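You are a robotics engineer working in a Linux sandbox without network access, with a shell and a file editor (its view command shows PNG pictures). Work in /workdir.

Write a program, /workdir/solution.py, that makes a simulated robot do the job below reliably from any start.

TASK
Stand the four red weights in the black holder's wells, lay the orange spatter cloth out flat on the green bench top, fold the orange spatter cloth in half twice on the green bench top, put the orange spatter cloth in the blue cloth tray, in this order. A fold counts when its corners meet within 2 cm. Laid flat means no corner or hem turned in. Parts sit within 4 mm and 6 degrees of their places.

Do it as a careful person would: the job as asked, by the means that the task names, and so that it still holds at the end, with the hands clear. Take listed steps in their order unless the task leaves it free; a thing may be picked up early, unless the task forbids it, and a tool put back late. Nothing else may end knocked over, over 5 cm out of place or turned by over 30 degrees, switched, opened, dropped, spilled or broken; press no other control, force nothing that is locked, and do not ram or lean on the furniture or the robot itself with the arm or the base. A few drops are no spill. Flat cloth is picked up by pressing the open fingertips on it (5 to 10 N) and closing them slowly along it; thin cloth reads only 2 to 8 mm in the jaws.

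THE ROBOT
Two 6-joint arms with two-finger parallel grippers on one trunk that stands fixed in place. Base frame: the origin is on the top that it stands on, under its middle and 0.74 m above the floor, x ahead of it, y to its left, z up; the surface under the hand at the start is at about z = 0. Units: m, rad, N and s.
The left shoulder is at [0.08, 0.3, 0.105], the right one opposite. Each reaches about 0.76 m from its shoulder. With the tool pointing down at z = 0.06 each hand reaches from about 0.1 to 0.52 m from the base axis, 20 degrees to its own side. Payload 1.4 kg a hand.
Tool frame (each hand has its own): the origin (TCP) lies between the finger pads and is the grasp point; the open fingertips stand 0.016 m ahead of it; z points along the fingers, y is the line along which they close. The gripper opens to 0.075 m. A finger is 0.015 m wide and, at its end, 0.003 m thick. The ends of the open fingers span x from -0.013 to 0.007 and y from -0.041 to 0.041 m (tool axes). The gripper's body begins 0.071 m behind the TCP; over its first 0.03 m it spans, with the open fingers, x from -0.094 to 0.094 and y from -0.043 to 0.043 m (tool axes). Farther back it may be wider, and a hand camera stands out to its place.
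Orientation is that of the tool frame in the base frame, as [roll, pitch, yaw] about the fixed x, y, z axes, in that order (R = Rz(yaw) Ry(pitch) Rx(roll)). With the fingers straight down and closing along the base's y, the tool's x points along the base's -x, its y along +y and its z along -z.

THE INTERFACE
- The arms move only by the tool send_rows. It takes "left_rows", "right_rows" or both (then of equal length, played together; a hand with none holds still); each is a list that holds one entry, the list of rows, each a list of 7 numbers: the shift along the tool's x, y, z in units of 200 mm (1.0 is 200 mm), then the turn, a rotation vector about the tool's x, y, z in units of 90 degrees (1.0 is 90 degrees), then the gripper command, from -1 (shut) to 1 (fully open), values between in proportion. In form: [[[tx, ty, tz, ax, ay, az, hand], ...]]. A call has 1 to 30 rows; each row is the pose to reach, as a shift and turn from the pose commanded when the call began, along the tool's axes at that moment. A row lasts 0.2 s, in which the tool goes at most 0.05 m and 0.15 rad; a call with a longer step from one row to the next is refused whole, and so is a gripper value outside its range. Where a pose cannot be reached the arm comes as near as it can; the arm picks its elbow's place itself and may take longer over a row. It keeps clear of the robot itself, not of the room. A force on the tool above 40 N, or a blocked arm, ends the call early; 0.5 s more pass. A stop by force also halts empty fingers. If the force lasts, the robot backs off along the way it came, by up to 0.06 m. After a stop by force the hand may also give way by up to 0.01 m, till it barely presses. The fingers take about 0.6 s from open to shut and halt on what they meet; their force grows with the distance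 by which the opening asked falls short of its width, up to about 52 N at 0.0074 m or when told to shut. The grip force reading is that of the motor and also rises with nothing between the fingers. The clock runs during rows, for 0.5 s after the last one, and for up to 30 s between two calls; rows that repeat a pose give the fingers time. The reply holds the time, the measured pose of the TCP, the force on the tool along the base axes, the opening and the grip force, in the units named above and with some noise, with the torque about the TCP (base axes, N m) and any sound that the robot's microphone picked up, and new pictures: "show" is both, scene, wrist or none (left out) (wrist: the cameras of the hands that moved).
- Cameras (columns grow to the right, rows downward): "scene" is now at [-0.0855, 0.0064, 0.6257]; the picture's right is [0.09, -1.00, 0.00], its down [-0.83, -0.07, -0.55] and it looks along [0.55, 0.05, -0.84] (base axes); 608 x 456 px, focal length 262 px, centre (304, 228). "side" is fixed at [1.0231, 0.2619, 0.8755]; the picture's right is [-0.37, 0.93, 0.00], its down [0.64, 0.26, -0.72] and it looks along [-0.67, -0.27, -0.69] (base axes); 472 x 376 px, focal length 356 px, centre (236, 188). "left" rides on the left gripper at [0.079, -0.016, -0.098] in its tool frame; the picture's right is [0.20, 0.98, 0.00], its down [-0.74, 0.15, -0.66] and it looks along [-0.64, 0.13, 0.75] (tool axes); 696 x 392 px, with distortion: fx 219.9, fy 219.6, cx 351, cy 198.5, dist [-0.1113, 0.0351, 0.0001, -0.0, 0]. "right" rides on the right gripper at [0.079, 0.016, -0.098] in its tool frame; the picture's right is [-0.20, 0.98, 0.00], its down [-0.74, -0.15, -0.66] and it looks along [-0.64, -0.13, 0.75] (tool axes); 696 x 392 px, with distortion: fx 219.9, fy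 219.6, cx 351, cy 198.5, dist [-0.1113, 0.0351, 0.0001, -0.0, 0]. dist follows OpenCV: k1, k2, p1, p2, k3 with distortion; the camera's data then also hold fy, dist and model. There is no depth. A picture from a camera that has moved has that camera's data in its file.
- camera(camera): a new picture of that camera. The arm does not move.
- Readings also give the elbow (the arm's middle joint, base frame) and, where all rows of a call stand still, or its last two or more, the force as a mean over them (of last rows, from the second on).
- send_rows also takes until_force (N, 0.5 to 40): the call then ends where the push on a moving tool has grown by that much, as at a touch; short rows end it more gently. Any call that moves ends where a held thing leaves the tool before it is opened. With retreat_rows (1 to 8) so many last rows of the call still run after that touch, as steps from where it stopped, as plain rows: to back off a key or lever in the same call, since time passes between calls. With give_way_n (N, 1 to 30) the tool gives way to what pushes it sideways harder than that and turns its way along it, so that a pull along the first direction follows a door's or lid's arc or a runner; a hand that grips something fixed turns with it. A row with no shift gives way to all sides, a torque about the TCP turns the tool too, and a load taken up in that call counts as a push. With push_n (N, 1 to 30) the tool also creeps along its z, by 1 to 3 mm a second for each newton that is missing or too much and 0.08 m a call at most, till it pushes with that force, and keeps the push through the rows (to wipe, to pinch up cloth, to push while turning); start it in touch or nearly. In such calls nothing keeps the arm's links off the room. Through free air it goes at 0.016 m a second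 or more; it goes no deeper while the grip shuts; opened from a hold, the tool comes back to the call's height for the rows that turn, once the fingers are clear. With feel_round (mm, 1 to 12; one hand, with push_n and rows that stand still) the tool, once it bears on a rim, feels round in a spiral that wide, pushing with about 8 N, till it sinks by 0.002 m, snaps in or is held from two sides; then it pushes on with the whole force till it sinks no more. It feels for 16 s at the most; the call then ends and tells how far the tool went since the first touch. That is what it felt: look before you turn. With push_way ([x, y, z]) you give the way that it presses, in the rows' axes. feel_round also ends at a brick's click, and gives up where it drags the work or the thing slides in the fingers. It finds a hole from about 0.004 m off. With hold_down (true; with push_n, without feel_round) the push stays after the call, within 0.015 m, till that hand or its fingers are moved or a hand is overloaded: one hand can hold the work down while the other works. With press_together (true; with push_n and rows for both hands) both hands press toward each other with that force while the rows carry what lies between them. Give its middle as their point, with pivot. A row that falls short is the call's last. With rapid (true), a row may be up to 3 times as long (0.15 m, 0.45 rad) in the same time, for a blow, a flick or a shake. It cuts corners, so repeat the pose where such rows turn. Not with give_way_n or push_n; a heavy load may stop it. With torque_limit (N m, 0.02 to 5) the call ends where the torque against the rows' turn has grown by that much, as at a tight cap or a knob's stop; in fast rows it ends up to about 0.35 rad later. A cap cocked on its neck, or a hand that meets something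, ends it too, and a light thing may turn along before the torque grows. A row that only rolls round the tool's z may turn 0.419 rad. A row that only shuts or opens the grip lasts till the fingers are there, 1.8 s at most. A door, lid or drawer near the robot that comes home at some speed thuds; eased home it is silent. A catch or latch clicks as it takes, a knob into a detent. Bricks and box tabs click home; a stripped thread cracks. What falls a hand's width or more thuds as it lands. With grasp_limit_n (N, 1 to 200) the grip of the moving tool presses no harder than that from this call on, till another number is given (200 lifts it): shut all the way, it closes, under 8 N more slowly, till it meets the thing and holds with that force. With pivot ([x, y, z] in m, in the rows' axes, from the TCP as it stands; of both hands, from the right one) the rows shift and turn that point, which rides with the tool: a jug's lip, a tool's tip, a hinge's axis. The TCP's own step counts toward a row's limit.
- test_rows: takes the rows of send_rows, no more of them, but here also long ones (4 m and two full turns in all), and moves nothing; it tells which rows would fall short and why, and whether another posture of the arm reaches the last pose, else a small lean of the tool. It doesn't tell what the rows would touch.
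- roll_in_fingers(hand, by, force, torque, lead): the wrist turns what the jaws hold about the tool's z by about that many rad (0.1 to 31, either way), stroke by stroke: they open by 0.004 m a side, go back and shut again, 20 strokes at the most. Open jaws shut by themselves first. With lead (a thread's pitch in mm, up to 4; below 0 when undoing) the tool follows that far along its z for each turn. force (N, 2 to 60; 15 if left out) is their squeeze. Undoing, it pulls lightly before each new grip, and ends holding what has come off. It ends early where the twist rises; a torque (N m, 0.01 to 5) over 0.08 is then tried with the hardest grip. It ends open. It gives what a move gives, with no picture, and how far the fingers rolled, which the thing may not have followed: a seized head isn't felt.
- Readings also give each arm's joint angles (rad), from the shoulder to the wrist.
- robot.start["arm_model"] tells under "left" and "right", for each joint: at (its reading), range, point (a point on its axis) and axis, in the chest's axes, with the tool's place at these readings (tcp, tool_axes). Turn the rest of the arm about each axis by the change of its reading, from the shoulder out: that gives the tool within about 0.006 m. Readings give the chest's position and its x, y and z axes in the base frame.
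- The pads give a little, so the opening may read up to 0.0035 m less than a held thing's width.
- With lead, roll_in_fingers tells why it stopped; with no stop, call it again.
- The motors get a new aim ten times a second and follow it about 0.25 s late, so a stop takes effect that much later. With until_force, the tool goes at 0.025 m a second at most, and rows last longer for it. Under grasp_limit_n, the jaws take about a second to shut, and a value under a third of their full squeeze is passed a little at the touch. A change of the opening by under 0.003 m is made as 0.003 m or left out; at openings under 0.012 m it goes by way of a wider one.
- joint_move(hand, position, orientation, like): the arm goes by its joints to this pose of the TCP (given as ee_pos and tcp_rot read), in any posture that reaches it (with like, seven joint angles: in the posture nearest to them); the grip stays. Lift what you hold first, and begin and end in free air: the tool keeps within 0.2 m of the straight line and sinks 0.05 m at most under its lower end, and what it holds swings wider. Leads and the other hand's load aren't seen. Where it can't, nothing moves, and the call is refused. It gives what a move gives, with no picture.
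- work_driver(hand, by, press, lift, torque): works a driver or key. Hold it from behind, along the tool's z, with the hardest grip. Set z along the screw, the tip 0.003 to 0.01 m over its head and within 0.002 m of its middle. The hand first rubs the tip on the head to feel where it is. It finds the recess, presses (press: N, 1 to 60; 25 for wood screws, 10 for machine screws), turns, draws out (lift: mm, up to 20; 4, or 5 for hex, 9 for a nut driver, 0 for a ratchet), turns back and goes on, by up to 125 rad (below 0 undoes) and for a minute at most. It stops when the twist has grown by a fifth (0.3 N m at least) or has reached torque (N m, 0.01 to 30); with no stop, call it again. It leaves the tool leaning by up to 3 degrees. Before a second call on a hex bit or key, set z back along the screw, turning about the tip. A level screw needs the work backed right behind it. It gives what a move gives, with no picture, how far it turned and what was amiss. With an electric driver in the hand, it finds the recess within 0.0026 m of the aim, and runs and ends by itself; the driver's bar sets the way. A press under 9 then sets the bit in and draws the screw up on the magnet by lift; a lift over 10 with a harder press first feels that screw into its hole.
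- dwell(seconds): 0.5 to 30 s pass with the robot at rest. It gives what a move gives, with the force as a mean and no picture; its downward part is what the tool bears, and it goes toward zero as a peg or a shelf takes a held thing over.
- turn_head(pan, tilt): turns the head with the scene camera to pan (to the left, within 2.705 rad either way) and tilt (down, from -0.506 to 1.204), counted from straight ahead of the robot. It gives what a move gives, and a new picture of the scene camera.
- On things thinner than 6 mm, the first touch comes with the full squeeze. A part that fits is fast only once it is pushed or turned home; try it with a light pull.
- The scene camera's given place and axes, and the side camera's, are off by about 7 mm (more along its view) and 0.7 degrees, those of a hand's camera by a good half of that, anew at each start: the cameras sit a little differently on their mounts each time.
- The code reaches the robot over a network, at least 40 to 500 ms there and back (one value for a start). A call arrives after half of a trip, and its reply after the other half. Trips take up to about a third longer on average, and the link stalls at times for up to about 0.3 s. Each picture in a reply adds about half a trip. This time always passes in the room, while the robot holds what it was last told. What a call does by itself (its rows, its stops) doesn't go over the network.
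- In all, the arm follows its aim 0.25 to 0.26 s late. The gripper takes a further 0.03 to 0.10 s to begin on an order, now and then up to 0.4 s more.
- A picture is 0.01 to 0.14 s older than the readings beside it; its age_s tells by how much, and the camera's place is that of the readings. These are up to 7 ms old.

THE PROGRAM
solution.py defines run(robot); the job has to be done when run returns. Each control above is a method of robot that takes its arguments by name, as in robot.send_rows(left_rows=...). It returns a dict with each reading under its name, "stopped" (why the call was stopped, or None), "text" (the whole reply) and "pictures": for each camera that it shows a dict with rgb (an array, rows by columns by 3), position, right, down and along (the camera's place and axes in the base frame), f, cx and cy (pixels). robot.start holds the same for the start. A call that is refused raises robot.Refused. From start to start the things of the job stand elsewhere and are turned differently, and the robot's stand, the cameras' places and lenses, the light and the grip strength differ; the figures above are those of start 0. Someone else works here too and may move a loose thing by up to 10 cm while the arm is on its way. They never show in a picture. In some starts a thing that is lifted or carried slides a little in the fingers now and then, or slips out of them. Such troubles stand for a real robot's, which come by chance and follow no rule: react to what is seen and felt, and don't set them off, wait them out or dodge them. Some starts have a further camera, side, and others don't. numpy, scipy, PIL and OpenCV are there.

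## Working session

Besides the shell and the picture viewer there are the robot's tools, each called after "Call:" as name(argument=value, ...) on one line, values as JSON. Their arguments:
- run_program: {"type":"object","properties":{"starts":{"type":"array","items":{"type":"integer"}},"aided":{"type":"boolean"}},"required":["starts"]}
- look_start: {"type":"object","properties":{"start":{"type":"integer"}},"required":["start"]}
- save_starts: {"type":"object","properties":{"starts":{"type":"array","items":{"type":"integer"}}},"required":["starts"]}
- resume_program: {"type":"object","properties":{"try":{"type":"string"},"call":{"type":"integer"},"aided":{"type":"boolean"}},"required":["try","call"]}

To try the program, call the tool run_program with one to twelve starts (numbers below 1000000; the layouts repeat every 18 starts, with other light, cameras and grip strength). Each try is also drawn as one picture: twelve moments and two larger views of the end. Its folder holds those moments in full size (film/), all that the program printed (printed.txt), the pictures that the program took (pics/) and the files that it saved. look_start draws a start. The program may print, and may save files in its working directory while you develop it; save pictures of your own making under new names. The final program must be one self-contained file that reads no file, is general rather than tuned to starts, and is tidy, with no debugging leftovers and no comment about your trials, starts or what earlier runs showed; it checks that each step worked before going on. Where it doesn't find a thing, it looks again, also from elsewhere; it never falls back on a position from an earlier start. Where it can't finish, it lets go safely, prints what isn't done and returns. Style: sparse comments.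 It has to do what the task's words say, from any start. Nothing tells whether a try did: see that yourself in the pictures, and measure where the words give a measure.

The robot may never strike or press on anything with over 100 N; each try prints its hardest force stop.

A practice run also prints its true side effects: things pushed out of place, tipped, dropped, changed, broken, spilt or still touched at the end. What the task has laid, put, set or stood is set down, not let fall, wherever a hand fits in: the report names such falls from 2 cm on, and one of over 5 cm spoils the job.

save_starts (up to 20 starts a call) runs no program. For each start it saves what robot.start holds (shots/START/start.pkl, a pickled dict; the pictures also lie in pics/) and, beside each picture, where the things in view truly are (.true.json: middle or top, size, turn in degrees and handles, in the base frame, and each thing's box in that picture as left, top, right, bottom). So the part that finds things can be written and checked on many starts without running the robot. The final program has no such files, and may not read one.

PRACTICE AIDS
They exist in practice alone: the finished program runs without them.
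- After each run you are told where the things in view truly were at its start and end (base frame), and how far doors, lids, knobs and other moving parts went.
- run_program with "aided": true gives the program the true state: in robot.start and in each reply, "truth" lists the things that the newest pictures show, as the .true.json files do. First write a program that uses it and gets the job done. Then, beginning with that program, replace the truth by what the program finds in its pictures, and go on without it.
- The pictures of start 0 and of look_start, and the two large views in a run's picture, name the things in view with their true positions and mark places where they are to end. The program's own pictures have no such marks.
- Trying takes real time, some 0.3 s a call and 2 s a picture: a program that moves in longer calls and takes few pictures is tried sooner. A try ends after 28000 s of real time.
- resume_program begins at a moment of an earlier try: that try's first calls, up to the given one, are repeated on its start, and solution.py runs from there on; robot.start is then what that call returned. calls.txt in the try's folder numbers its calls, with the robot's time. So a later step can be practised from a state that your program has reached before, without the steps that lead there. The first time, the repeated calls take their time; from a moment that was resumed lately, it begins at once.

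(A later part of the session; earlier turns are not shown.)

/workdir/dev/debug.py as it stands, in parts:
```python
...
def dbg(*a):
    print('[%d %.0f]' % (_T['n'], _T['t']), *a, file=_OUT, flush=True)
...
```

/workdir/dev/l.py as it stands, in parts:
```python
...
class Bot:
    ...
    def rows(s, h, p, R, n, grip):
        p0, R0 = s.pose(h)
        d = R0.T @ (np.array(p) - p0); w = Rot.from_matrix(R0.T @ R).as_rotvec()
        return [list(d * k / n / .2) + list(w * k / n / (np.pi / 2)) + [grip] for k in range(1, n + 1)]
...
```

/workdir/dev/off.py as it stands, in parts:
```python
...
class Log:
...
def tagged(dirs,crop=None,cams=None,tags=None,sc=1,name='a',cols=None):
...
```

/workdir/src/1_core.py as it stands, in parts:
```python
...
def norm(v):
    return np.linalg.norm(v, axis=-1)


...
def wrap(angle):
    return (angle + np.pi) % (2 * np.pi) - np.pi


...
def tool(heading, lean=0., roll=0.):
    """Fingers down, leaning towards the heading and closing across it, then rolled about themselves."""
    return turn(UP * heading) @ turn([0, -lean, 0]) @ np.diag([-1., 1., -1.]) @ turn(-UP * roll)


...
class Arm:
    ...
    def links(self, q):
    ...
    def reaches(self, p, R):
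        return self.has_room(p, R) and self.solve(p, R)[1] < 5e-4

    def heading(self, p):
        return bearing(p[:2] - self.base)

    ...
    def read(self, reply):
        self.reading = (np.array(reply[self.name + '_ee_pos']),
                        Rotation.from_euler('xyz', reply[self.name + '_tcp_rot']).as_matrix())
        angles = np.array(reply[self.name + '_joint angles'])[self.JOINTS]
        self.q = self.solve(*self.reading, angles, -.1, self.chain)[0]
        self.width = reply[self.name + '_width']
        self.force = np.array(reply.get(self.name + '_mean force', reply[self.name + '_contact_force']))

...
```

View /workdir/view/a.png

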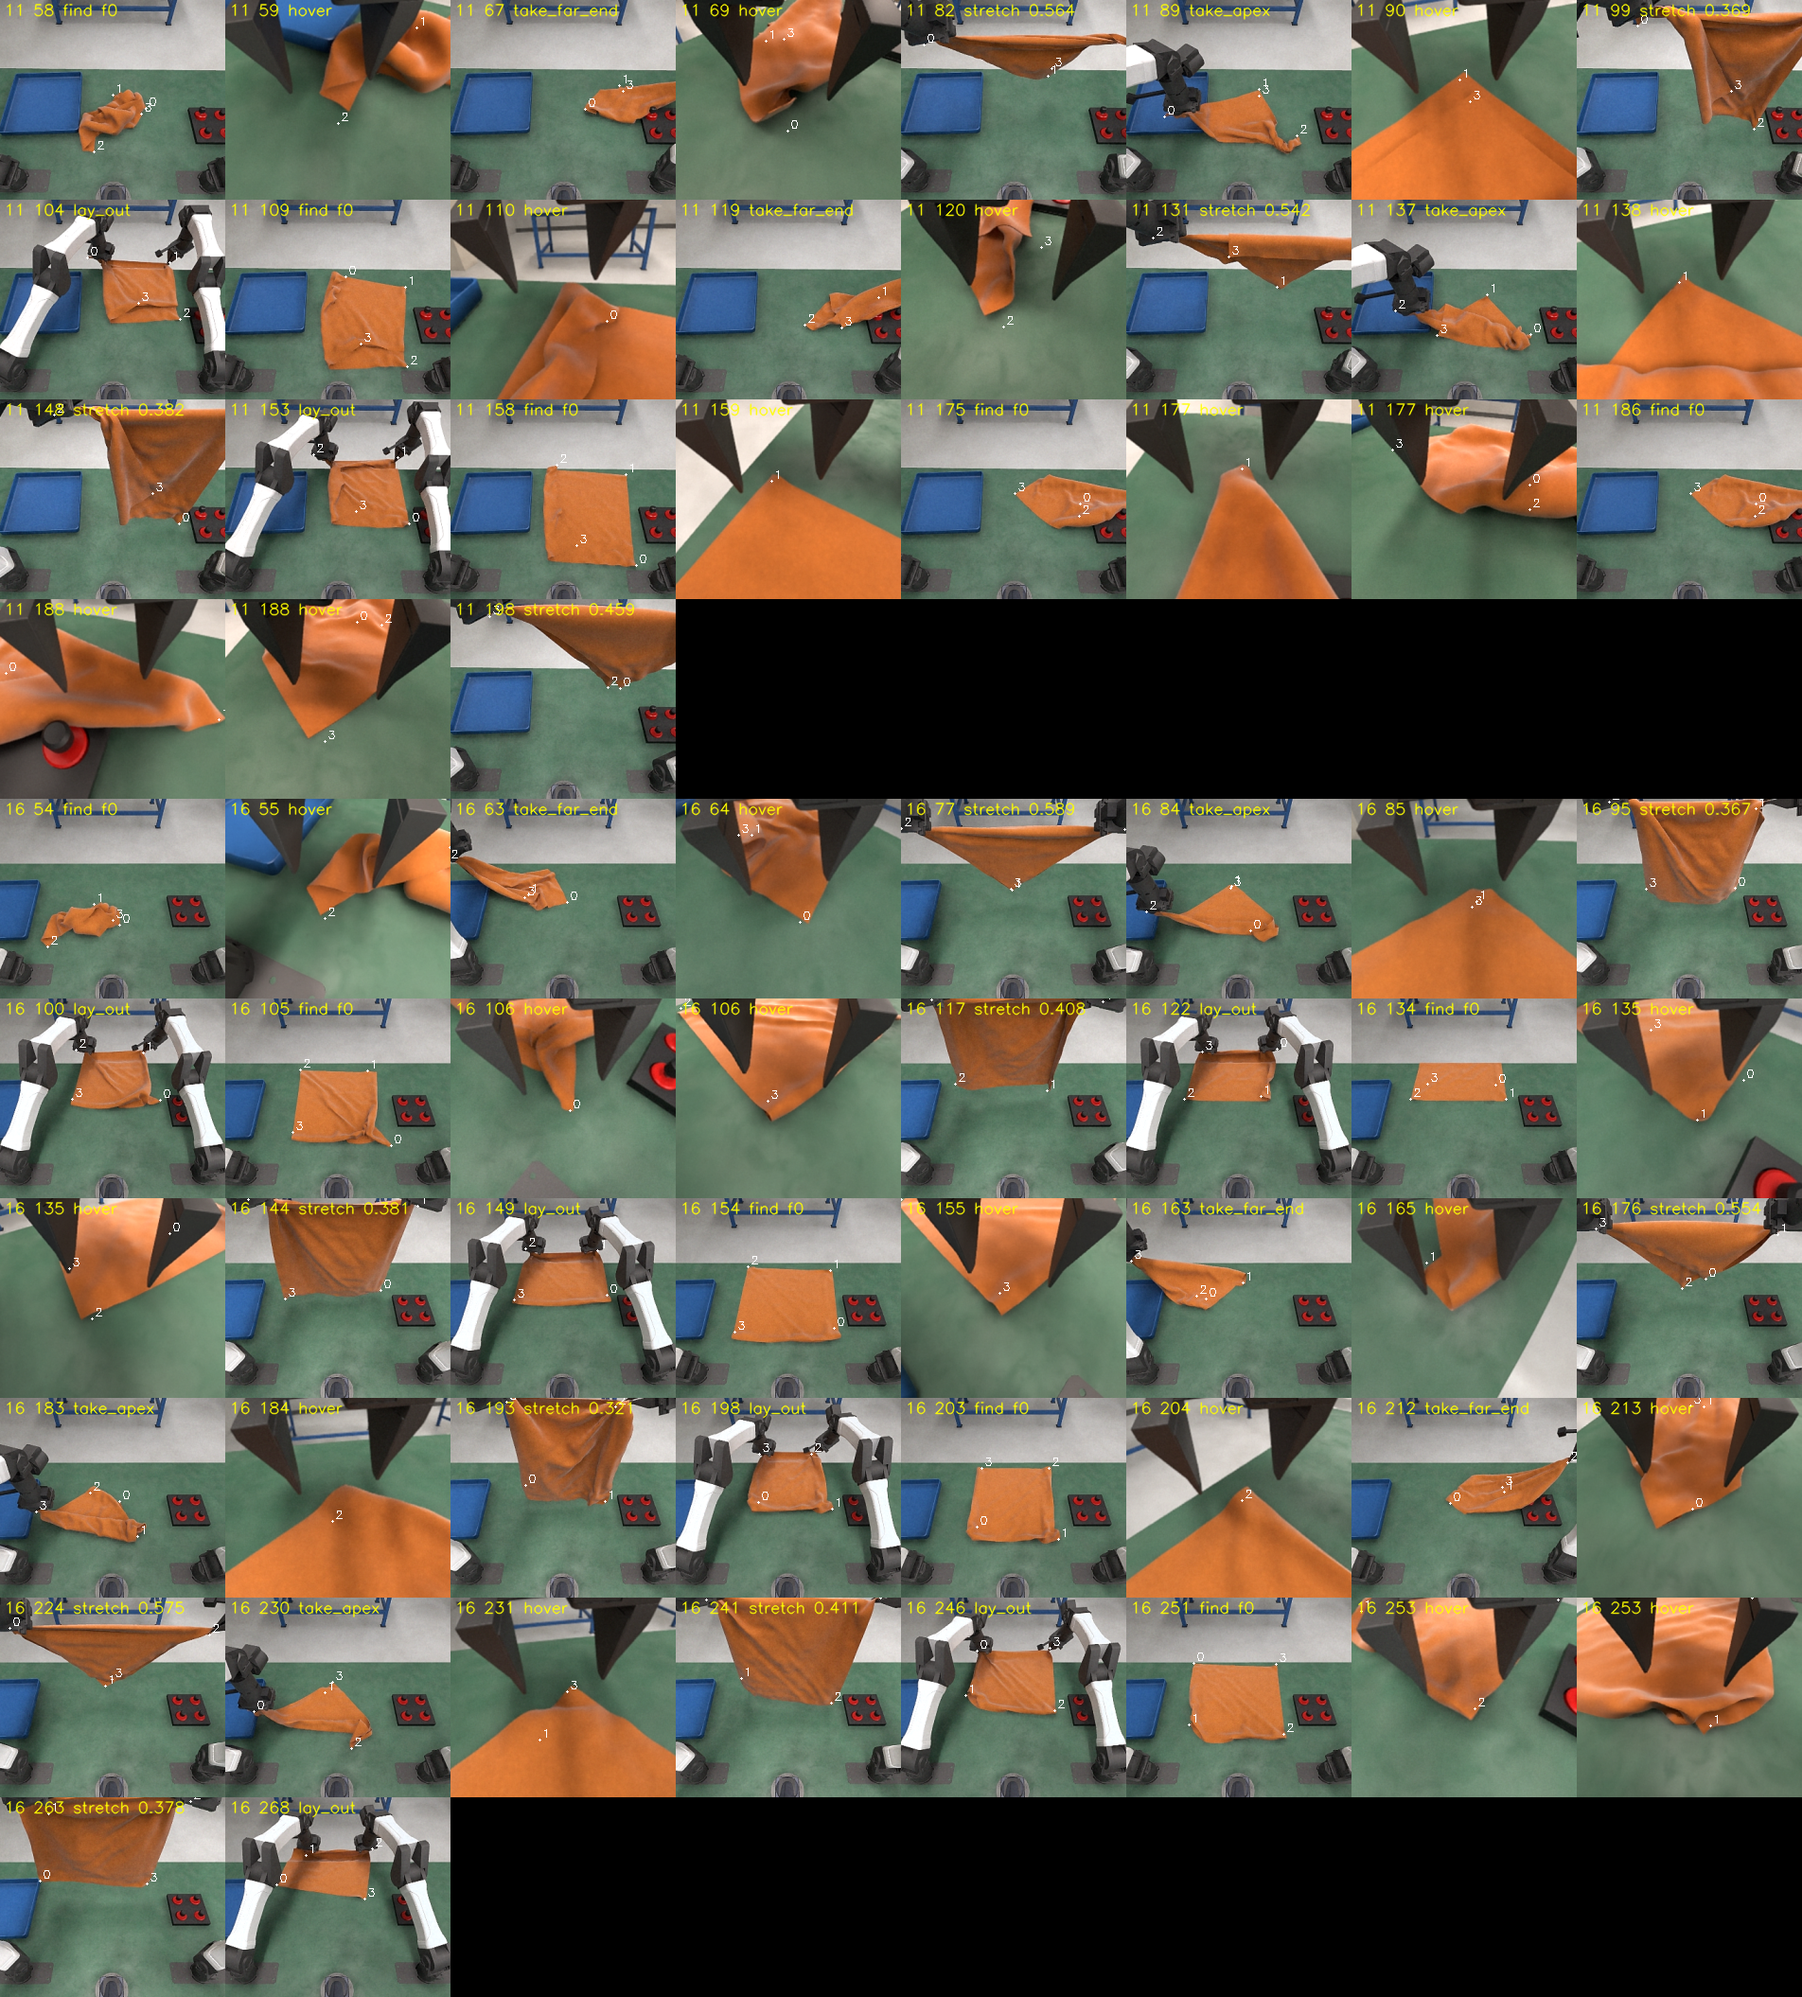

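```bash
cd /workdir && ls runs | tr '\n' ' '; for k in 4 5 6; do echo "--- e_c$k"; cat dev/e_c$k.py | cut -c1-200; done
```

```text
002_start5 003_start0 004_start0 005_start0 005_start4 005_start7 005_start9 006_start0 006_start1 006_start10 006_start14 006_start17 006_start3 006_start5 006_start7 007_start1 007_start10 007_start3 007_start7 008_start10 008_start13 008_start3 008_start7 009_start0 009_start12 009_start16 009_start9 010_start0 010_start11 010_start16 010_start6 011_start16 012_start16 013_start16 014_start16 015_start16 016_start16 017_start16 018_start16 019_start16 020_start16 021_start16 022_start16 023_start16 024_start16 025_start16 026_start16 027_start16 028_start16 029_start16 030_start16 031_start1 031_start11 031_start16 031_start2 031_start4 031_start6 --- e_c4
@guarded
def run(robot):
    rig, b = resumed(robot); h = Hands(rig); A, B = rig.arms; mid = lane(b); dbg('mid', mid)
    C = snap(rig, 'over'); Q = sides(C); l, r = Q[0], Q[3]; e = unit(r - l); n = across(e); m = (l + r) / 2
    h.slide({a: (m + .03 * n - a.side * .12 * e, np.array([.165 + .03, mid + a.side * .12])) for a in rig.arms})
    rig.park(*rig.arms)
    C = snap(rig, 'flat', ('scene', 'side')); dbg('sides', norm(C - np.roll(C, 1, 0)))
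    Q = sides(C); l, r = (Q[0] + Q[1]) / 2, (Q[2] + Q[3]) / 2; e = unit(r - l)
    grab2(h, {A: (l + .016 * e, e), B: (r - .016 * e, -e)}, slack=0., jaw=.035, facings=(1,))
    span = norm(r - l) - .032
    def both(x, z, n=4): return {a: blend(h, a, np.array([x, mid + a.side * span / 2, z]), -a.side * np.pi / 2, n) for a in rig.arms}
    h.carry(both(.42, .24), pace=.03); h.carry(both(.47, .24, 2), rest=2)
    snap(rig, 'doubled', ('side',))
    h.carry(both(.23, .04), pace=.025)
    snap(rig, 'laid', ('scene', 'left', 'right'))
    put(h, {a: (np.array([.215, mid + a.side * span / 2]), towards(-a.side * np.pi / 2)) for a in rig.arms}, press=0., jaw=.02)
    rig.park(*rig.arms); C = snap(rig, 'fold1', ('scene', 'side')); dbg(mism(C))
--- e_c5
@guarded
def run(robot):
    rig, b = resumed(robot); h = Hands(rig); A, B = rig.arms; mid = lane(b); dbg('mid', mid)
    C = snap(rig, 'flat'); Q = sides(C); D = .022
    pinch_corners(h, {A: (Q[1], unit(Q[3] - Q[1])), B: (Q[2], unit(Q[0] - Q[2]))}, facings=(-1,), depth=D)
    span = .41 - 2 * D * .707 - .012
    def both(x, z, n=4, body=-.7): return {a: blend(h, a, np.array([x, mid + a.side * span / 2, z]), -a.side * (np.pi / 2 - body), n) for a in rig.arms}
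    h.carry(both(.46, .25)); h.carry(both(.5, .45), rest=4)
    snap(rig, 'hang', ('side',))
    h.carry(both(.48, .41, 2), rest=0, pace=.025); h.carry(both(.22, .17, 5), pace=.025)
    C = snap(rig, 'half', ('scene',))
    low = C[np.argsort(C[:, 2])[:2], :2]; l, r = low[np.argsort(-low[:, 1])]; e = unit(r - l); n = -across(e)
    tips = {A: l, B: r}; inw = {a: unit(n + a.side * e) for a in rig.arms}
    def to(back, z, k=3): return {a: blend(h, a, at(tips[a] + D * inw[a] + back * n + a.side * .006 * e, z), bearing(inw[a]), k) for a in rig.arms}
    h.carry(to(.19, .21, 2), rest=0, pace=.025); h.carry(to(.06, .09), pace=.02)
    for a in rig.arms:
        v = rig.look(a); tag('near'); c = see_corner(v, tips[a], inw[a], h.level[a] + .001); dbg('target', a.name, tips[a], c)
        if c: tips[a] = c[0]
    st = {a: (tips[a] + D * inw[a], h.stance(a, tips[a] + D * inw[a], inw[a], (-1,), slack=.3)[1]) for a in rig.arms}
    rig.move({a: [Step(h.touching(p - .004 * n + a.side * .004 * e, R) + .025 * UP, R, pace=.015), Step(h.touching(p + a.side * .004 * e, R) + (h.level[a] + .003) * UP, pace=.006)] for a, (p, R) in st
    snap(rig, 'down', ('side',))
    rig.move({A: [Step(press=4., rows=2), Step(jaw=.04, rows=8), Step(press=0.), Step(A.goal[0] + .04 * UP, pace=.015)],
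              B: [Step(), Step(jaw=.04, rows=8), Step(press=0.), Step(B.goal[0] + .04 * UP, pace=.015)]}, look=True); tag('put')
    rig.park(*rig.arms); C = snap(rig, 'fold1', ('scene', 'side')); dbg(mism(C))
--- e_c6
def sideways(a, p, lean):
    for l in np.arange(lean, 1.5, .05):
        R = tool(0., l, -a.side * np.pi / 2)
        if a.reaches(p, R): return R
    dbg('NOREACH', a.name, p); return R
@guarded
def run(robot):
    rig, b = resumed(robot); h = Hands(rig); A, B = rig.arms; mid = lane(b); dbg('mid', mid)
    C = snap(rig, 'flat'); Q = sides(C); l, r = (Q[0] + Q[1]) / 2, (Q[2] + Q[3]) / 2; e = unit(r - l); D = .018
    grab2(h, {A: (l + D * e, e), B: (r - D * e, -e)}, slack=0., jaw=.04, facings=(1,))
    span = norm(r - l) - 2 * D + .012; y = (l[1] + r[1]) / 2
    def to(x, z, lean=0., pace=.03, rest=1):
        P = {a: np.array([x, y + a.side * span / 2, z]) for a in rig.arms}
        rig.move({a: [Step(p, sideways(a, p, lean), press=0., pace=pace)] for a, p in P.items()}, rest=rest)
    to(.39, .12, pace=.02); snap(rig, 'lift', ('side',))
    to(.42, .27, .3, rest=3); snap(rig, 'doubled', ('side', 'scene'))
    to(.52, .27, .5, rest=0); to(.63, .25, .7, rest=0); to(.635, .12, .7, rest=3); snap(rig, 'beyond', ('side',))
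    to(.57, .05, .7, pace=.02, rest=0); to(.48, .035, .7, pace=.02); snap(rig, 'drag', ('side',))
    to(.34, .025, .7, pace=.02, rest=0); to(.32, .016, .7, pace=.01); snap(rig, 'laid', ('side', 'left', 'right'))
    rig.move({a: [Step(jaw=.02, rows=4), Step(a.goal[0] - .03 * a.goal[1][:, 2], pace=.01), Step(a.goal[0] - .03 * a.goal[1][:, 2] + .04 * UP)] for a in rig.arms}, look=True); tag('put')
    rig.park(*rig.arms); C = snap(rig, 'fold1', ('scene', 'side')); dbg(mism(C))
```

```bash
cd /workdir && for k in 2 3; do echo "--- e_c$k"; cat dev/e_c$k.py | cut -c1-220; done; for r in 013 014 015 016; do echo == $r; grep -v "^ \|fit\|SHORT" runs/${r}_start16/dbg.txt | cut -c1-170 | tail -14; done; cd dev;  python3 -c "
from off import *
tagged(['../runs/0%d_start16'%k for k in (13,14,15,16)],cols=8,sc=.7,cams=('scene','side'))"
```

```text
--- e_c2
@guarded
def run(robot):
    rig = Rig(robot); b = Bench(rig); b.calibrate(); Weights(rig, b).stand_all()
    h = Hands(rig); A, B = rig.arms
    C, mid = flatten_truth(rig, b, h)
    dbg('sides', norm(C - np.roll(C, 1, 0)))
    Q = sides(C); l, r = (Q[0] + Q[1]) / 2, (Q[2] + Q[3]) / 2; e = unit(r - l)
    grab2(h, {A: (l + .016 * e, e), B: (r - .016 * e, -e)}, slack=0., jaw=.03, facings=(1,))
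    span = norm(r - l) - .032
    def both(x, z, n=4): return {a: blend(h, a, np.array([x, mid + a.side * span / 2, z]), -a.side * np.pi / 2, n) for a in rig.arms}
    h.carry(both(.44, .24), pace=.03); h.carry(both(.5, .23, 2), rest=2)
    snap(rig, 'doubled', ('side',))
    h.carry(both(.25, .04), pace=.025)
    put(h, {a: (np.array([.24, mid + a.side * span / 2]), towards(-a.side * np.pi / 2)) for a in rig.arms}, press=0., jaw=.03)
    rig.park(*rig.arms); snap(rig, 'fold1')
--- e_c3
def corner_goals(P, Q, centre, depth=.025):
    out = []
    for c in (P, Q):
        d = unit(centre - c); out.append((c + depth * d, d))
    return out
@guarded
def run(robot):
    rig, b = resumed(robot); h = Hands(rig); A, B = rig.arms; mid = lane(b); dbg('mid', mid)
    for a in rig.arms: rig.anchor(a, *a.goal)
    C = snap(rig, 'start'); Q = sides(C); l, r = Q[1], Q[2]; e = unit(r - l); n = -across(e)
    gl, gr = corner_goals(l, r, (l + r) / 2 + n * norm(l - r) / 2)
    grab2(h, {A: gl, B: gr}, slack=.45, facings=(-1,))
    span = norm(gl[0] - gr[0]) - .005
    def both(x, z, n=4, body=-.7): return {a: blend(h, a, np.array([x, mid + a.side * span / 2, z]), -a.side * (np.pi / 2 - body), n) for a in rig.arms}
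    h.carry(both(.42, .25)); h.carry(both(.3, .44), rest=3)
    snap(rig, 'hang', ('scene', 'side'))
    h.carry(both(.33, .38, 2)); h.carry(both(.62, .07, 6), pace=.03); h.carry(both(.67, .04, 2), pace=.02)
    snap(rig, 'laid', ('scene', 'side'))
    rig.move({a: [Step(jaw=.05, rows=4), Step(a.goal[0] + [-.02, 0, .06])] for a in rig.arms})
    rig.park(*rig.arms)
    C = snap(rig, 'over', ('scene', 'side')); Q = sides(C); l, r = Q[0], Q[3]; e = unit(r - l); n = across(e)
    dbg('sides', norm(C - np.roll(C, 1, 0)))
    gl, gr = corner_goals(l, r, (l + r) / 2 + n * norm(l - r) / 2)
    grab2(h, {A: gl, B: gr}, slack=.45, facings=(1,))
    span = norm(gl[0] - gr[0])
    h.carry(both(.2, .03, body=.5), pace=.02)
    put(h, {a: (np.array([.185, mid + a.side * span / 2]), towards(-a.side * np.pi / 4)) for a in rig.arms})
    rig.park(*rig.arms)
    C = snap(rig, 'flat', ('scene', 'side')); dbg('sides', norm(C - np.roll(C, 1, 0)))
== 013
[134 331] stance right [ 0.5176 -0.1751] 0.10686673154189025 -1
[138 345] pinched [('left', 0.0018), ('right', 0.0021)]
[144 350] SNAP hang [[0.33, -0.17, 0.439], [0.301, -0.164, 0.082], [0.295, 0.241, 0.074], [0.309, 0.237, 0.468]] 0.11 w 0.0018 0.0021
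[149 359] SNAP laid [[0.698, -0.169, 0.023], [0.339, -0.171, 0.005], [0.318, 0.237, 0.003], [0.69, 0.232, 0.043]] 0.87 w 0.0018 0.0021
[153 368] SNAP over [[0.605, -0.154, -0.154], [0.345, -0.173, 0.005], [0.325, 0.238, 0.003], [0.611, 0.254, -0.133]] 0.66 w 0.0497 0.05
[153 368] sides [0.4086 0.3054 0.4115 0.3171]
[153 368] stance left [0.3435 0.2212] 0.010652741245489317 1
[153 368] stance right [ 0.3618 -0.1545] 0.007315416341687531 1
[157 385] pinched [('left', 0.0028), ('right', 0.0024)]
[160 389] REACH left  row 12 (row 12: the arm would meet the robot's body; short by 0.003 m and 0.105 rad)
[160 389] Traceback (most recent call last):
<run_path>.Stopped: left hand out of reach, approached as far as the arm can

[160 389] real 190
== 014
[154 0] mid 0.03672539213484282
[155 0] SNAP over [[0.605, -0.154, -0.154], [0.345, -0.173, 0.005], [0.325, 0.238, 0.003], [0.611, 0.254, -0.133]] 0.66 w 0.0749 0.0749
[157 379] REACH right row 15 (row 15: the arm would meet the other arm; short by 0.004 m and 0.0 rad)
[157 379] Traceback (most recent call last):
<run_path>.Stopped: right hand out of reach, approached as far as the arm can

[157 379] real 21
== 015
[203 373] MAP -1.0 0.4 0.9 [('0.32', 'at its end (1 is at the shoulder)')] 
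[204 373] MAP -1.0 0.8 0 [] every row is in reach
[205 373] MAP -1.0 0.8 0.3 [] every row is in reach
[206 373] MAP -1.0 0.8 0.6 [('0.32', 'at its end (1 is at the shoulder)')] 
[207 373] MAP -1.0 0.8 0.9 [('0.32', 'at its end (1 is at the shoulder)')] 
[208 373] MAP -1.0 1.2 0 [] every row is in reach
[209 373] MAP -1.0 1.2 0.3 [] every row is in reach
[210 373] MAP -1.0 1.2 0.6 [('0.32', 'at its end (1 is at the shoulder)')] 
[211 373] MAP -1.0 1.2 0.9 [('0.32', 'at its end (1 is at the shoulder)')] 
[212 373] MAP -1.0 1.57 0 [('0.21', 'would meet the other arm')] 
[213 373] MAP -1.0 1.57 0.3 [] every row is in reach
[214 373] MAP -1.0 1.57 0.6 [('0.32', ' 6 at its end (1 is at the shoulder)')] 
[215 373] MAP -1.0 1.57 0.9 [('0.32', 'at its end (1 is at the shoulder)')] 
[215 373] real 37
== 016
[154 0] mid 0.03672539213484282
[155 0] SNAP over [[0.605, -0.154, -0.154], [0.345, -0.173, 0.005], [0.325, 0.238, 0.003], [0.611, 0.254, -0.133]] 0.66 w 0.0749 0.0749
[160 386] SNAP flat [[0.592, -0.172, 0.001], [0.179, -0.169, 0.005], [0.18, 0.241, 0.002], [0.596, 0.237, 0.002]] 0.98 w 0.0 0.0
[160 386] sides [0.409 0.413 0.41  0.416]
[160 386] stance left [0.3879 0.223 ] 0.07774069531408034 1
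[160 386] stance right [ 0.3856 -0.1545] 0.0586551497343824 1
[165 401] pinched [('left', 0.0014), ('right', 0.0018)]
[170 405] SNAP doubled [[0.427, -0.161, 0.023], [0.431, -0.163, 0.054], [0.426, 0.245, 0.033], [0.484, 0.197, 0.023]] 0.15 w 0.0014 0.0018
[174 409] SNAP laid [[0.414, -0.173, 0.005], [0.319, -0.168, 0.001], [0.338, 0.233, 0.001], [0.412, 0.229, 0.001]] 0.49 w 0.0014 0.0018
[174 409] put stance left 0.056692514917517735
[174 409] put stance right 0.030971570278456963
[179 421] SNAP fold1 [[0.41, -0.171, 0.003], [0.32, -0.167, 0.001], [0.334, 0.238, 0.001], [0.402, 0.235, 0.002]] 0.5 w 0.0199 0.0199
[179 421] (array([-90.,   4.]), array([68., -3.]), (0, np.int64(1), 2, 3))
[179 421] real 167
```

View /workdir/view/a.png

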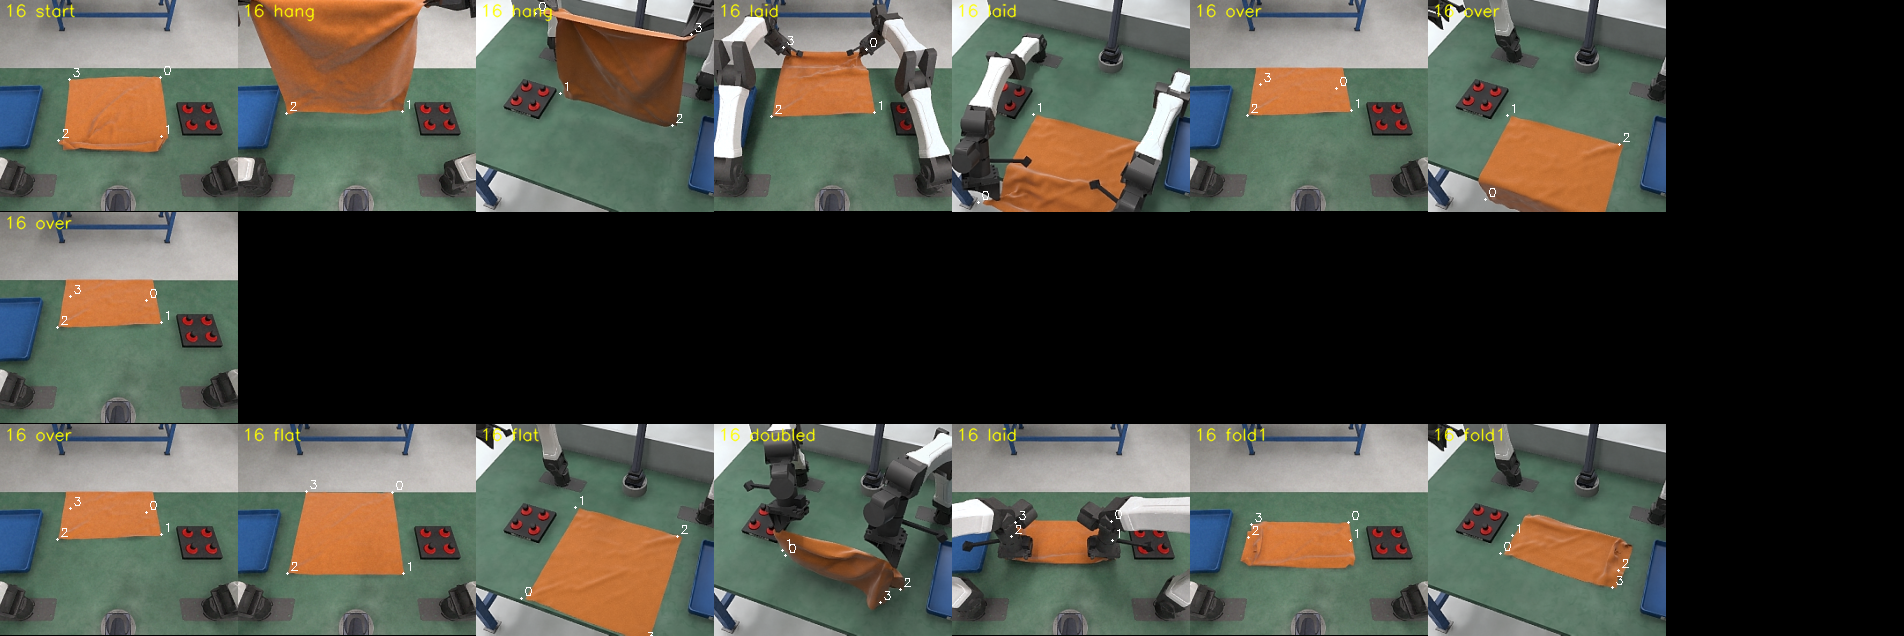

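```bash
cd /workdir && grep -h "held" runs/031_start4/dbg.txt | awk '{print $1,$4,$5,$6,$7}' | sed -n '1p;5p;11p;14p;22p;24p'; echo; grep -h "held" runs/031_start11/dbg.txt | awk '$1~/\[16[4-7]/'; python3 - <<'EOF'
import pickle,numpy as np
for d,ns in (('031_start11',(163,164,165,166,167,177,178)),('031_start2',(100,101,102,103,104)),('031_start4',(116,117,118,119))):
    L=pickle.load(open(f'/workdir/runs/{d}/log.pkl','rb'))['log']
    for e in L:
        if e['n'] in ns:
            r=e['reply']; print(d[4:],e['n'],r['t'],e['kw'],*[(np.round(r[a+'_ee_pos'],3).tolist(),np.round(r[a+'_contact_force']).tolist(),r[a+'_width'],r[a+'_grip_force']) for a in('left','right')])
EOF
python3 -c "import numba" ; which gcc cc g++; grep -c . runs/031_start1/dbg.txt; sed -n '1,/WEIGHTS/p' runs/031_start1/dbg.txt | grep -v "fit" | cut -c1-120 | head -50
```

```text
[74 [('right', 0.0026)]  
[84 [('left', 0.0019)]  
[93 [('left', 0.0018)]  
[101 [('right', 0.0032)]  
[110 [('right', 0.003)]  
[120 [('left', 0.0012), ('right', 0.0029)]

[164 412]    held [('right', 0.0013)]
[165 414]    held [('right', 0.0013)]
[166 417]    held [('right', 0.0008)]
[167 422]    held [('right', 0.0006)]
start11 163 410.2 {'show': 'none', 'grasp_limit_n': 45.0} ([0.099, 0.605, 0.137], [0.0, -3.0, -1.0], 0.0199, 0.1) ([0.493, -0.255, 0.016], [2.0, -0.0, 14.0], 0.0013, 34.9)
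start11 164 411.7 {'show': 'none'} ([0.099, 0.605, 0.137], [-0.0, -3.0, -1.0], 0.0199, 0.1) ([0.495, -0.256, 0.037], [-2.0, 0.0, -2.0], 0.0013, 34.6)
start11 165 413.7 {'show': 'none'} ([0.099, 0.605, 0.138], [0.0, -3.0, -2.0], 0.0199, 0.0) ([0.443, -0.173, 0.227], [-0.0, -0.0, -1.0], 0.0013, 33.9)
start11 166 417.3 {'show': 'none'} ([0.099, 0.606, 0.138], [-0.0, -3.0, -1.0], 0.0199, 0.1) ([0.297, 0.01, 0.537], [2.0, 1.0, 4.0], 0.0008, 56.0)
start11 167 422.3 {'show': 'none'} ([0.099, 0.606, 0.138], [-0.0, -3.0, -2.0], 0.0199, 0.0) ([0.392, -0.513, 0.166], [-4.0, 2.0, -3.0], 0.0006, 56.4)
start11 177 443.9 {'show': 'wrist'} ([0.246, -0.165, 0.052], [-3.0, 7.0, -3.0], 0.075, 0.1) ([0.394, -0.51, 0.057], [1.0, -3.0, -0.0], 0.0745, 0.0)
start11 178 445.3 {'show': 'none'} ([0.243, -0.159, 0.027], [-3.0, 6.0, -2.0], 0.0671, 0.1) ([0.391, -0.519, 0.029], [0.0, -2.0, -2.0], 0.0426, 0.1)
start2 100 250.6 {'show': 'none'} ([0.25, 0.293, 0.105], [1.0, -1.0, -0.0], 0.0022, 51.5) ([0.426, 0.025, 0.018], [3.0, 3.0, 15.0], 0.0361, 0.1)
start2 101 252.4 {'show': 'none', 'grasp_limit_n': 40.0} ([0.25, 0.293, 0.105], [2.0, 1.0, 1.0], 0.0022, 50.9) ([0.427, 0.024, 0.018], [0.0, 0.0, 13.0], 0.0, 40.2)
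start2 102 253.4 {'show': 'none', 'grasp_limit_n': 45.0} ([0.249, 0.293, 0.105], [2.0, -0.0, 1.0], 0.0022, 50.6) ([0.427, 0.024, 0.018], [0.0, 2.0, 13.0], 0.0, 39.5)
start2 103 254.8 {'show': 'none', 'grasp_limit_n': 200.0} ([0.249, 0.293, 0.105], [1.0, 0.0, 1.0], 0.0022, 50.8) ([0.428, 0.033, 0.019], [-1.0, 1.0, 13.0], 0.0359, 0.1)
start2 104 256.2 {'show': 'none'} ([0.249, 0.293, 0.105], [2.0, 1.0, 0.0], 0.0022, 50.6) ([0.425, 0.029, 0.038], [-6.0, -4.0, -2.0], 0.0361, 0.1)
start4 116 290.6 {'show': 'none'} ([0.252, 0.245, 0.1], [2.0, -1.0, 2.0], 0.0012, 58.1) ([0.435, -0.05, 0.014], [4.0, 2.0, 16.0], 0.035, 0.1)
start4 117 293.3 {'show': 'none', 'grasp_limit_n': 40.0} ([0.252, 0.245, 0.1], [2.0, -0.0, -0.0], 0.0012, 57.3) ([0.435, -0.046, 0.014], [4.0, 4.0, 17.0], 0.0031, 36.3)
start4 118 294.3 {'show': 'none', 'grasp_limit_n': 45.0} ([0.252, 0.245, 0.1], [2.0, 0.0, -1.0], 0.0012, 57.6) ([0.435, -0.046, 0.014], [4.0, 3.0, 16.0], 0.0031, 36.0)
start4 119 295.7 {'show': 'none'} ([0.251, 0.245, 0.099], [3.0, -1.0, -0.0], 0.0012, 58.3) ([0.437, -0.05, 0.036], [-8.0, -4.0, -0.0], 0.0031, 36.0)
236
[9 23] CAL holder [ 0.3095 -0.3112  0.0036] tray [0.2634 0.3523 0.0232] edge 0.59 [('left', [-0.6, -0.4, 0.2, 0.9, 0.6, 
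[11 28] > fetch [[ 0.4691 -0.3115] [[ 0.553  -0.2613] [ 0.4941 -0.1915] [ 0.4691 -0.3115] [ 0.4096 -0.5092]]] 
[16 41] > seat [3] 
[20 50] > check [view 3] 
[20 50] < check True
[22 54] > fetch [[ 0.494  -0.1915] [[ 0.553  -0.2615] [ 0.494  -0.1915] [ 0.4096 -0.5092] [ 0.2685 -0.2712]]] 
[26 68] > seat [0] 
[30 77] > check [view 0] 
[30 77] < check True
[32 81] > fetch [[ 0.4096 -0.5101] [[ 0.553  -0.2619] [ 0.4096 -0.5101] [ 0.2685 -0.271 ] [ 0.2688 -0.3441]]] 
[36 92] > seat [2] 
[58 145] > set_aside [] 
[63 156] > fetch [[ 0.3204 -0.1802] [[ 0.553  -0.2615] [ 0.3204 -0.1802] [ 0.2685 -0.2711] [ 0.2688 -0.344 ]]] 
[67 168] > seat [1] 
[71 177] > check [view 1] 
[71 177] < check True
[73 181] > fetch [[ 0.5529 -0.2615] [[ 0.5529 -0.2615] [ 0.3421 -0.3443] [ 0.2685 -0.2707] [ 0.2688 -0.3441]]] 
[77 193] > seat [2] 
[84 209] > check [view 2] 
[84 209] < check True
[86 213] WEIGHTS [[0.272, -0.346, 0.028], [0.346, -0.272, 0.028], [0.346, -0.346, 0.028], [0.272, -0.273, 0.028]] [[0.27Traceback (most recent call last):
  File "<string>", line 1, in <module>
    import numba
ModuleNotFoundError: No module named 'numba'
which: no gcc in (/usr/local/sbin:/usr/local/bin:/usr/sbin:/usr/bin:/sbin:/bin)
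which: no cc in (/usr/local/sbin:/usr/local/bin:/usr/sbin:/usr/bin:/sbin:/bin)
which: no g++ in (/usr/local/sbin:/usr/local/bin:/usr/sbin:/usr/bin:/sbin:/bin)
```

```bash
mkdir -p /workdir/dev && cd /workdir/dev && cat > chain.py <<'EOF'
import numpy as np, cv2
from scipy.ndimage import gaussian_filter1d
def sim(rows, B=48, N=16, mu=.6, damp=.4, bend=30., amp=.04, seed=0, frames=False, dt=.001, edge=.595):
    rng=np.random.default_rng(seed); rows=np.array(rows,float)
    t=np.arange(0,.2*(len(rows)-1)+.6,dt); H=np.stack([gaussian_filter1d(np.interp(t,.2*np.arange(len(rows)),rows[:,k]),.06/dt,mode='nearest') for k in(0,1)],1)
    L=rng.uniform(.37,.4,B); l=(L/N)[:,None]
    s=np.linspace(0,1,N+1); ph=rng.uniform(0,6.28,B); A=amp*rng.uniform(0,1,B); shape=s**1.5
    X=np.zeros((B,N+1,2)); X[...,0]=H[0,0]+(A*np.cos(ph))[:,None]*shape; X[...,1]=H[0,1]-s*L[:,None]
    V=np.zeros_like(X); V[...,0]=6*(A*np.sin(ph))[:,None]*shape
    w=np.ones(N+1); w[0]=0; F=[]
    for i in range(len(t)):
        V[...,1]-=9.81*dt; V*=1-damp*dt
        c=X[:,:-2]-2*X[:,1:-1]+X[:,2:]; V[:,1:-1]+=2*bend*c*dt; V[:,:-2]-=bend*c*dt; V[:,2:]-=bend*c*dt
        P=X+V*dt; P[:,0]=H[i]
        for it in range(3):
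            for o in(0,1):
                a,b=slice(o,N,2),slice(o+1,N+1,2); d=P[:,b]-P[:,a]; n=np.linalg.norm(d,axis=-1); k=((n-l)/n/(w[a]+w[b]))[...,None]*d
                P[:,a]+=k*w[a,None]; P[:,b]-=k*w[b,None]
        pen=np.maximum(-P[...,1],0)*(P[...,0]<edge); P[...,1]+=pen; dx=P[...,0]-X[...,0]; P[...,0]-=np.sign(dx)*np.minimum(np.abs(dx),mu*pen)
        V=(P-X)/dt; X=P
        if frames and i%100==0: F.append(X[0].copy())
    good=(np.diff(X[:,N//2:,0],axis=1)<-.5*l).all(1)
    return good.mean(),X[:,-1,0],F
def path(*legs):
    R=[np.array(legs[0],float)]
    for x,z,n in legs[1:]:
        a=R[-1]; R+=[a+(np.array([x,z])-a)*k/n for k in range(1,n+1)]
    return R
def show(Fs):
    ims=[]
    for F in Fs:
        im=np.full((260,330,3),255,np.uint8)
        for k,X in enumerate(F): cv2.polylines(im,[np.c_[X[:,0]*500-40,250-X[:,1]*500].astype(int)],False,(255-int(255*k/len(F)),0,int(255*k/len(F))),1,cv2.LINE_AA)
        ims.append(im)
    cv2.imwrite('/workdir/view/a.png',np.hstack(ims))
if __name__=='__main__':
    P={'now':path((.3,.45),(.3,.45,3),(.33,.38,3),(.62,.07,15),(.67,.04,3)),
       'fast':path((.3,.43),(.36,.41,2),(.62,.07,9),(.67,.04,3)),
       'fling':path((.42,.43),(.3,.43,3),(.31,.39,1),(.62,.07,10),(.67,.04,3)),
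       'fling2':path((.42,.43),(.3,.44,3),(.3,.39,1),(.31,.34,1),(.62,.07,10),(.67,.04,3)),
       'fling3':path((.48,.43),(.3,.44,4),(.32,.40,1),(.62,.07,10),(.67,.04,3))}
    Fs=[]
    for n,p in P.items():
        out=[]
        for amp in(.02,.06):
            g,x,F=sim(p,amp=amp,frames=True); out.append('%.2f hem %.3f..%.3f'%(g,x.min(),x.max()))
        print(n,out); Fs.append(F)
    show(Fs)
EOF
time python3 chain.py; python3 - <<'EOF'
import sys; sys.path.insert(0,'/workdir/dev')
from off import *
L=Log('/workdir/runs/031_start16'); rig=L.rig
a=rig.left; print(a.low,a.high)
for z in(.40,.43,.46):
  for y in(.19,.36,.02,.1):
    out=[]
    for x in(.2,.23,.26,.29,.32):
        p=np.array([x,y,z]); roll=wrap(-(np.pi/2+.7)+np.pi-a.heading(p)); roll=np.clip(roll,-1.6,1.6)
        ls=[l for l in np.arange(0,2.2,.1) if a.reaches(p,tool(a.heading(p),l,roll))]
        out.append('%.1f-%.1f'%(min(ls),max(ls)) if ls else '   -   ')
    print(z,y,out)
EOF
```

```text
now ['0.00 hem 0.329..0.386', '0.08 hem 0.281..0.751']
fast ['0.00 hem 0.364..0.993', '0.00 hem 0.347..0.977']
fling ['0.33 hem 0.281..0.951', '0.42 hem 0.280..0.627']
fling2 ['0.77 hem 0.283..0.351', '0.67 hem 0.285..0.355']
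fling3 ['0.02 hem 0.319..0.995', '0.19 hem 0.296..0.860']
[-2.5831 -1.5359  0.25   -1.5359  0.0349 -2.0595] [3.0194 2.0595 3.0543 1.5359 3.1067 2.0595]
0.4 0.19 ['1.2-1.7', '1.0-2.1', '0.9-2.1', '0.9-2.1', '0.9-2.1']
0.4 0.36 ['1.5-1.9', '1.1-2.1', '1.0-2.1', '1.0-2.1', '0.9-2.1']
0.4 0.02 ['0.8-2.1', '0.8-2.1', '0.8-2.1', '0.8-2.1', '0.8-2.1']
0.4 0.1 ['0.9-2.1', '0.9-2.1', '0.9-2.1', '0.8-2.1', '0.8-2.1']
0.43 0.19 ['1.3-1.7', '1.1-2.1', '1.0-2.1', '1.0-2.1', '1.0-2.1']
0.43 0.36 ['1.5-2.1', '1.1-2.1', '1.1-2.1', '1.1-2.1', '1.0-2.1']
0.43 0.02 ['0.9-2.1', '0.9-2.1', '0.9-2.1', '0.9-2.1', '0.9-2.1']
0.43 0.1 ['1.0-2.1', '1.0-2.1', '0.9-2.1', '0.9-2.1', '0.9-2.1']
0.46 0.19 ['1.4-1.7', '1.2-2.1', '1.1-2.1', '1.1-2.1', '1.1-2.1']
0.46 0.36 ['1.5-2.1', '1.2-2.1', '1.2-2.1', '1.2-2.1', '1.1-2.1']
0.46 0.02 ['1.0-2.1', '1.0-2.1', '1.0-2.1', '1.0-2.1', '1.0-2.1']
0.46 0.1 ['1.1-2.1', '1.1-2.1', '1.0-2.1', '1.0-2.1', '1.0-2.1']
real	0m10.285s
user	0m10.418s
sys	0m0.044s
```

View /workdir/view/a.png

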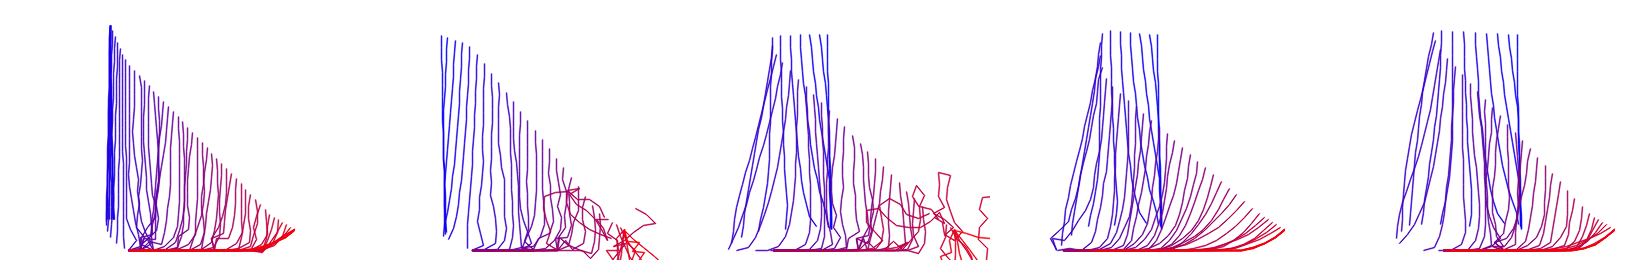

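```bash
cd /workdir/dev && sed -i 's/bend=30\./bend=250./; s/edge=.595/edge=9./' chain.py && python3 - <<'EOF'
import re
s=open('chain.py').read()
s=s.replace("c=X[:,:-2]-2*X[:,1:-1]+X[:,2:];","Y=X+.01*V; c=Y[:,:-2]-2*Y[:,1:-1]+Y[:,2:];")
s=s.replace("np.diff(X[:,N//2:,0],axis=1)<-.5*l","np.diff(X[:,N//3:,0],axis=1)<-.5*l")
s=s[:s.index("    P={")]+'''    P={'now':path((.3,.45),(.3,.45,3),(.33,.38,3),(.62,.07,15),(.67,.04,3)),
       'shallow':path((.24,.42),(.26,.41,1),(.39,.35,4),(.6,.07,12),(.67,.04,3)),
       'shallow2':path((.24,.41),(.25,.41,1),(.27,.405,1),(.39,.345,4),(.6,.07,12),(.67,.04,3)),
       'fling2':path((.38,.43),(.26,.44,3),(.26,.39,1),(.27,.34,1),(.6,.07,11),(.67,.04,3)),
       'fling4':path((.38,.43),(.26,.44,3),(.26,.40,1),(.29,.36,1),(.6,.07,11),(.67,.04,3)),
       'fling5':path((.38,.43),(.26,.44,3),(.26,.41,1),(.28,.37,1),(.31,.33,1),(.6,.07,11),(.67,.04,3)),
       'fling6':path((.40,.42),(.26,.42,3),(.25,.38,1),(.27,.335,1),(.6,.07,11),(.67,.04,3)),
       'fling7':path((.46,.42),(.27,.43,4),(.25,.39,1),(.27,.345,1),(.6,.07,11),(.67,.04,3)),
       'fling8':path((.46,.42),(.27,.43,4),(.26,.385,1),(.29,.345,1),(.6,.07,11),(.67,.04,3)),
       }
    Fs=[]
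    for n,p in P.items():
        out=[]
        for amp,mu,bend,damp in((.02,.6,250,.4),(.06,.6,250,.4),(.04,1.,100,.4),(.04,.4,500,1.5)):
            g,x,F=sim(p,amp=amp,mu=mu,bend=bend,damp=damp,frames=True); out.append('%.2f (%.2f..%.2f)'%(g,x.min(),x.max()))
        print(n,out); Fs.append(F)
    show(Fs[:5])
'''
open('chain.py','w').write(s)
EOF
time python3 chain.py
```

```text
now ['0.81 (0.30..0.40)', '0.50 (0.28..0.40)', '0.15 (0.29..0.40)', '0.98 (0.30..0.40)']
shallow ['0.83 (0.28..0.38)', '0.77 (0.28..0.45)', '0.79 (0.28..0.40)', '1.00 (0.28..0.36)']
shallow2 ['0.96 (0.28..0.36)', '0.88 (0.28..0.40)', '0.90 (0.28..0.40)', '1.00 (0.28..0.35)']
fling2 ['0.75 (0.28..0.34)', '0.67 (0.28..0.35)', '0.79 (0.28..0.34)', '0.25 (0.29..0.39)']
fling4 ['1.00 (0.28..0.31)', '0.94 (0.28..0.40)', '0.94 (0.28..0.35)', '0.90 (0.28..0.33)']
fling5 ['1.00 (0.28..0.31)', '0.96 (0.28..0.36)', '0.96 (0.28..0.35)', '1.00 (0.28..0.31)']
fling6 ['0.50 (0.29..0.34)', '0.48 (0.28..0.35)', '0.67 (0.28..0.35)', '0.12 (0.30..0.39)']
fling7 ['0.88 (0.28..0.33)', '0.83 (0.28..0.34)', '0.83 (0.28..0.34)', '0.52 (0.29..0.39)']
fling8 ['0.96 (0.28..0.33)', '0.85 (0.28..0.34)', '0.92 (0.28..0.34)', '0.54 (0.29..0.34)']
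real	0m40.461s
user	0m40.546s
sys	0m0.043s
```

```bash
cd /workdir/dev && python3 - <<'EOF'
from off import *
import glob
for d in sorted(glob.glob('/workdir/runs/0*')):
    if not os.path.exists(d+'/log.pkl'): continue
    if not os.path.exists(d+'/dbg.txt') or 'REACH' not in open(d+'/dbg.txt').read(): continue
    L=pickle.load(open(d+'/log.pkl','rb'))['log']
    for i,e in enumerate(L):
        r=e['reply']
        for k in r:
            if 'out of reach' in k: print(d[-12:],e.get('n'),k,'|',r[k],'|',r['stopped'], round(r['t']-L[i-1]['reply'].get('t',0),1))
L=Log('/workdir/runs/031_start16'); a=L.rig.left
for e in L.log:
    if e['n'] in(122,123,124): print(e['n'],e['after']['left']['goal_q'] if 'after' in e else '',e['arms']['left']['q'],e['reply']['left_ee_pos'])
for q2 in np.arange(0,.9,.1):
    P=a.links(np.array([0,1,q2,0,1.57,0]))[0]; print(round(q2,1),round(norm(P[3]-P[1]),4),end='; ')
EOF
```

```text
/013_start16 160 left hand out of reach, approached as far as the arm can | row 12 (row 12: the arm would meet the robot's body; short by 0.003 m and 0.105 rad) | None 388.6
/014_start16 157 right hand out of reach, approached as far as the arm can | row 15 (row 15: the arm would meet the other arm; short by 0.004 m and 0.0 rad) | None 3.7
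/024_start16 184 right hand out of reach, approached as far as the arm can | row 22 (row 22: the arm would meet the other arm; short by 0.032 m and 0.052 rad) | None 5.1
/026_start16 182 right hand out of reach, approached as far as the arm can | row 9 (row 9: the arm would meet the robot's body; short by 0.005 m and 0.017 rad) | None 435.1
/031_start16 124 left hand out of reach, approached as far as the arm can | row 3 (row 3: joint 3 at its end (1 is at the shoulder); short by 0.004 m and 0.035 rad) | None 1.4Traceback (most recent call last):
  File "<stdin>", line 13, in <module>
KeyError: 'left_ee_pos'
```

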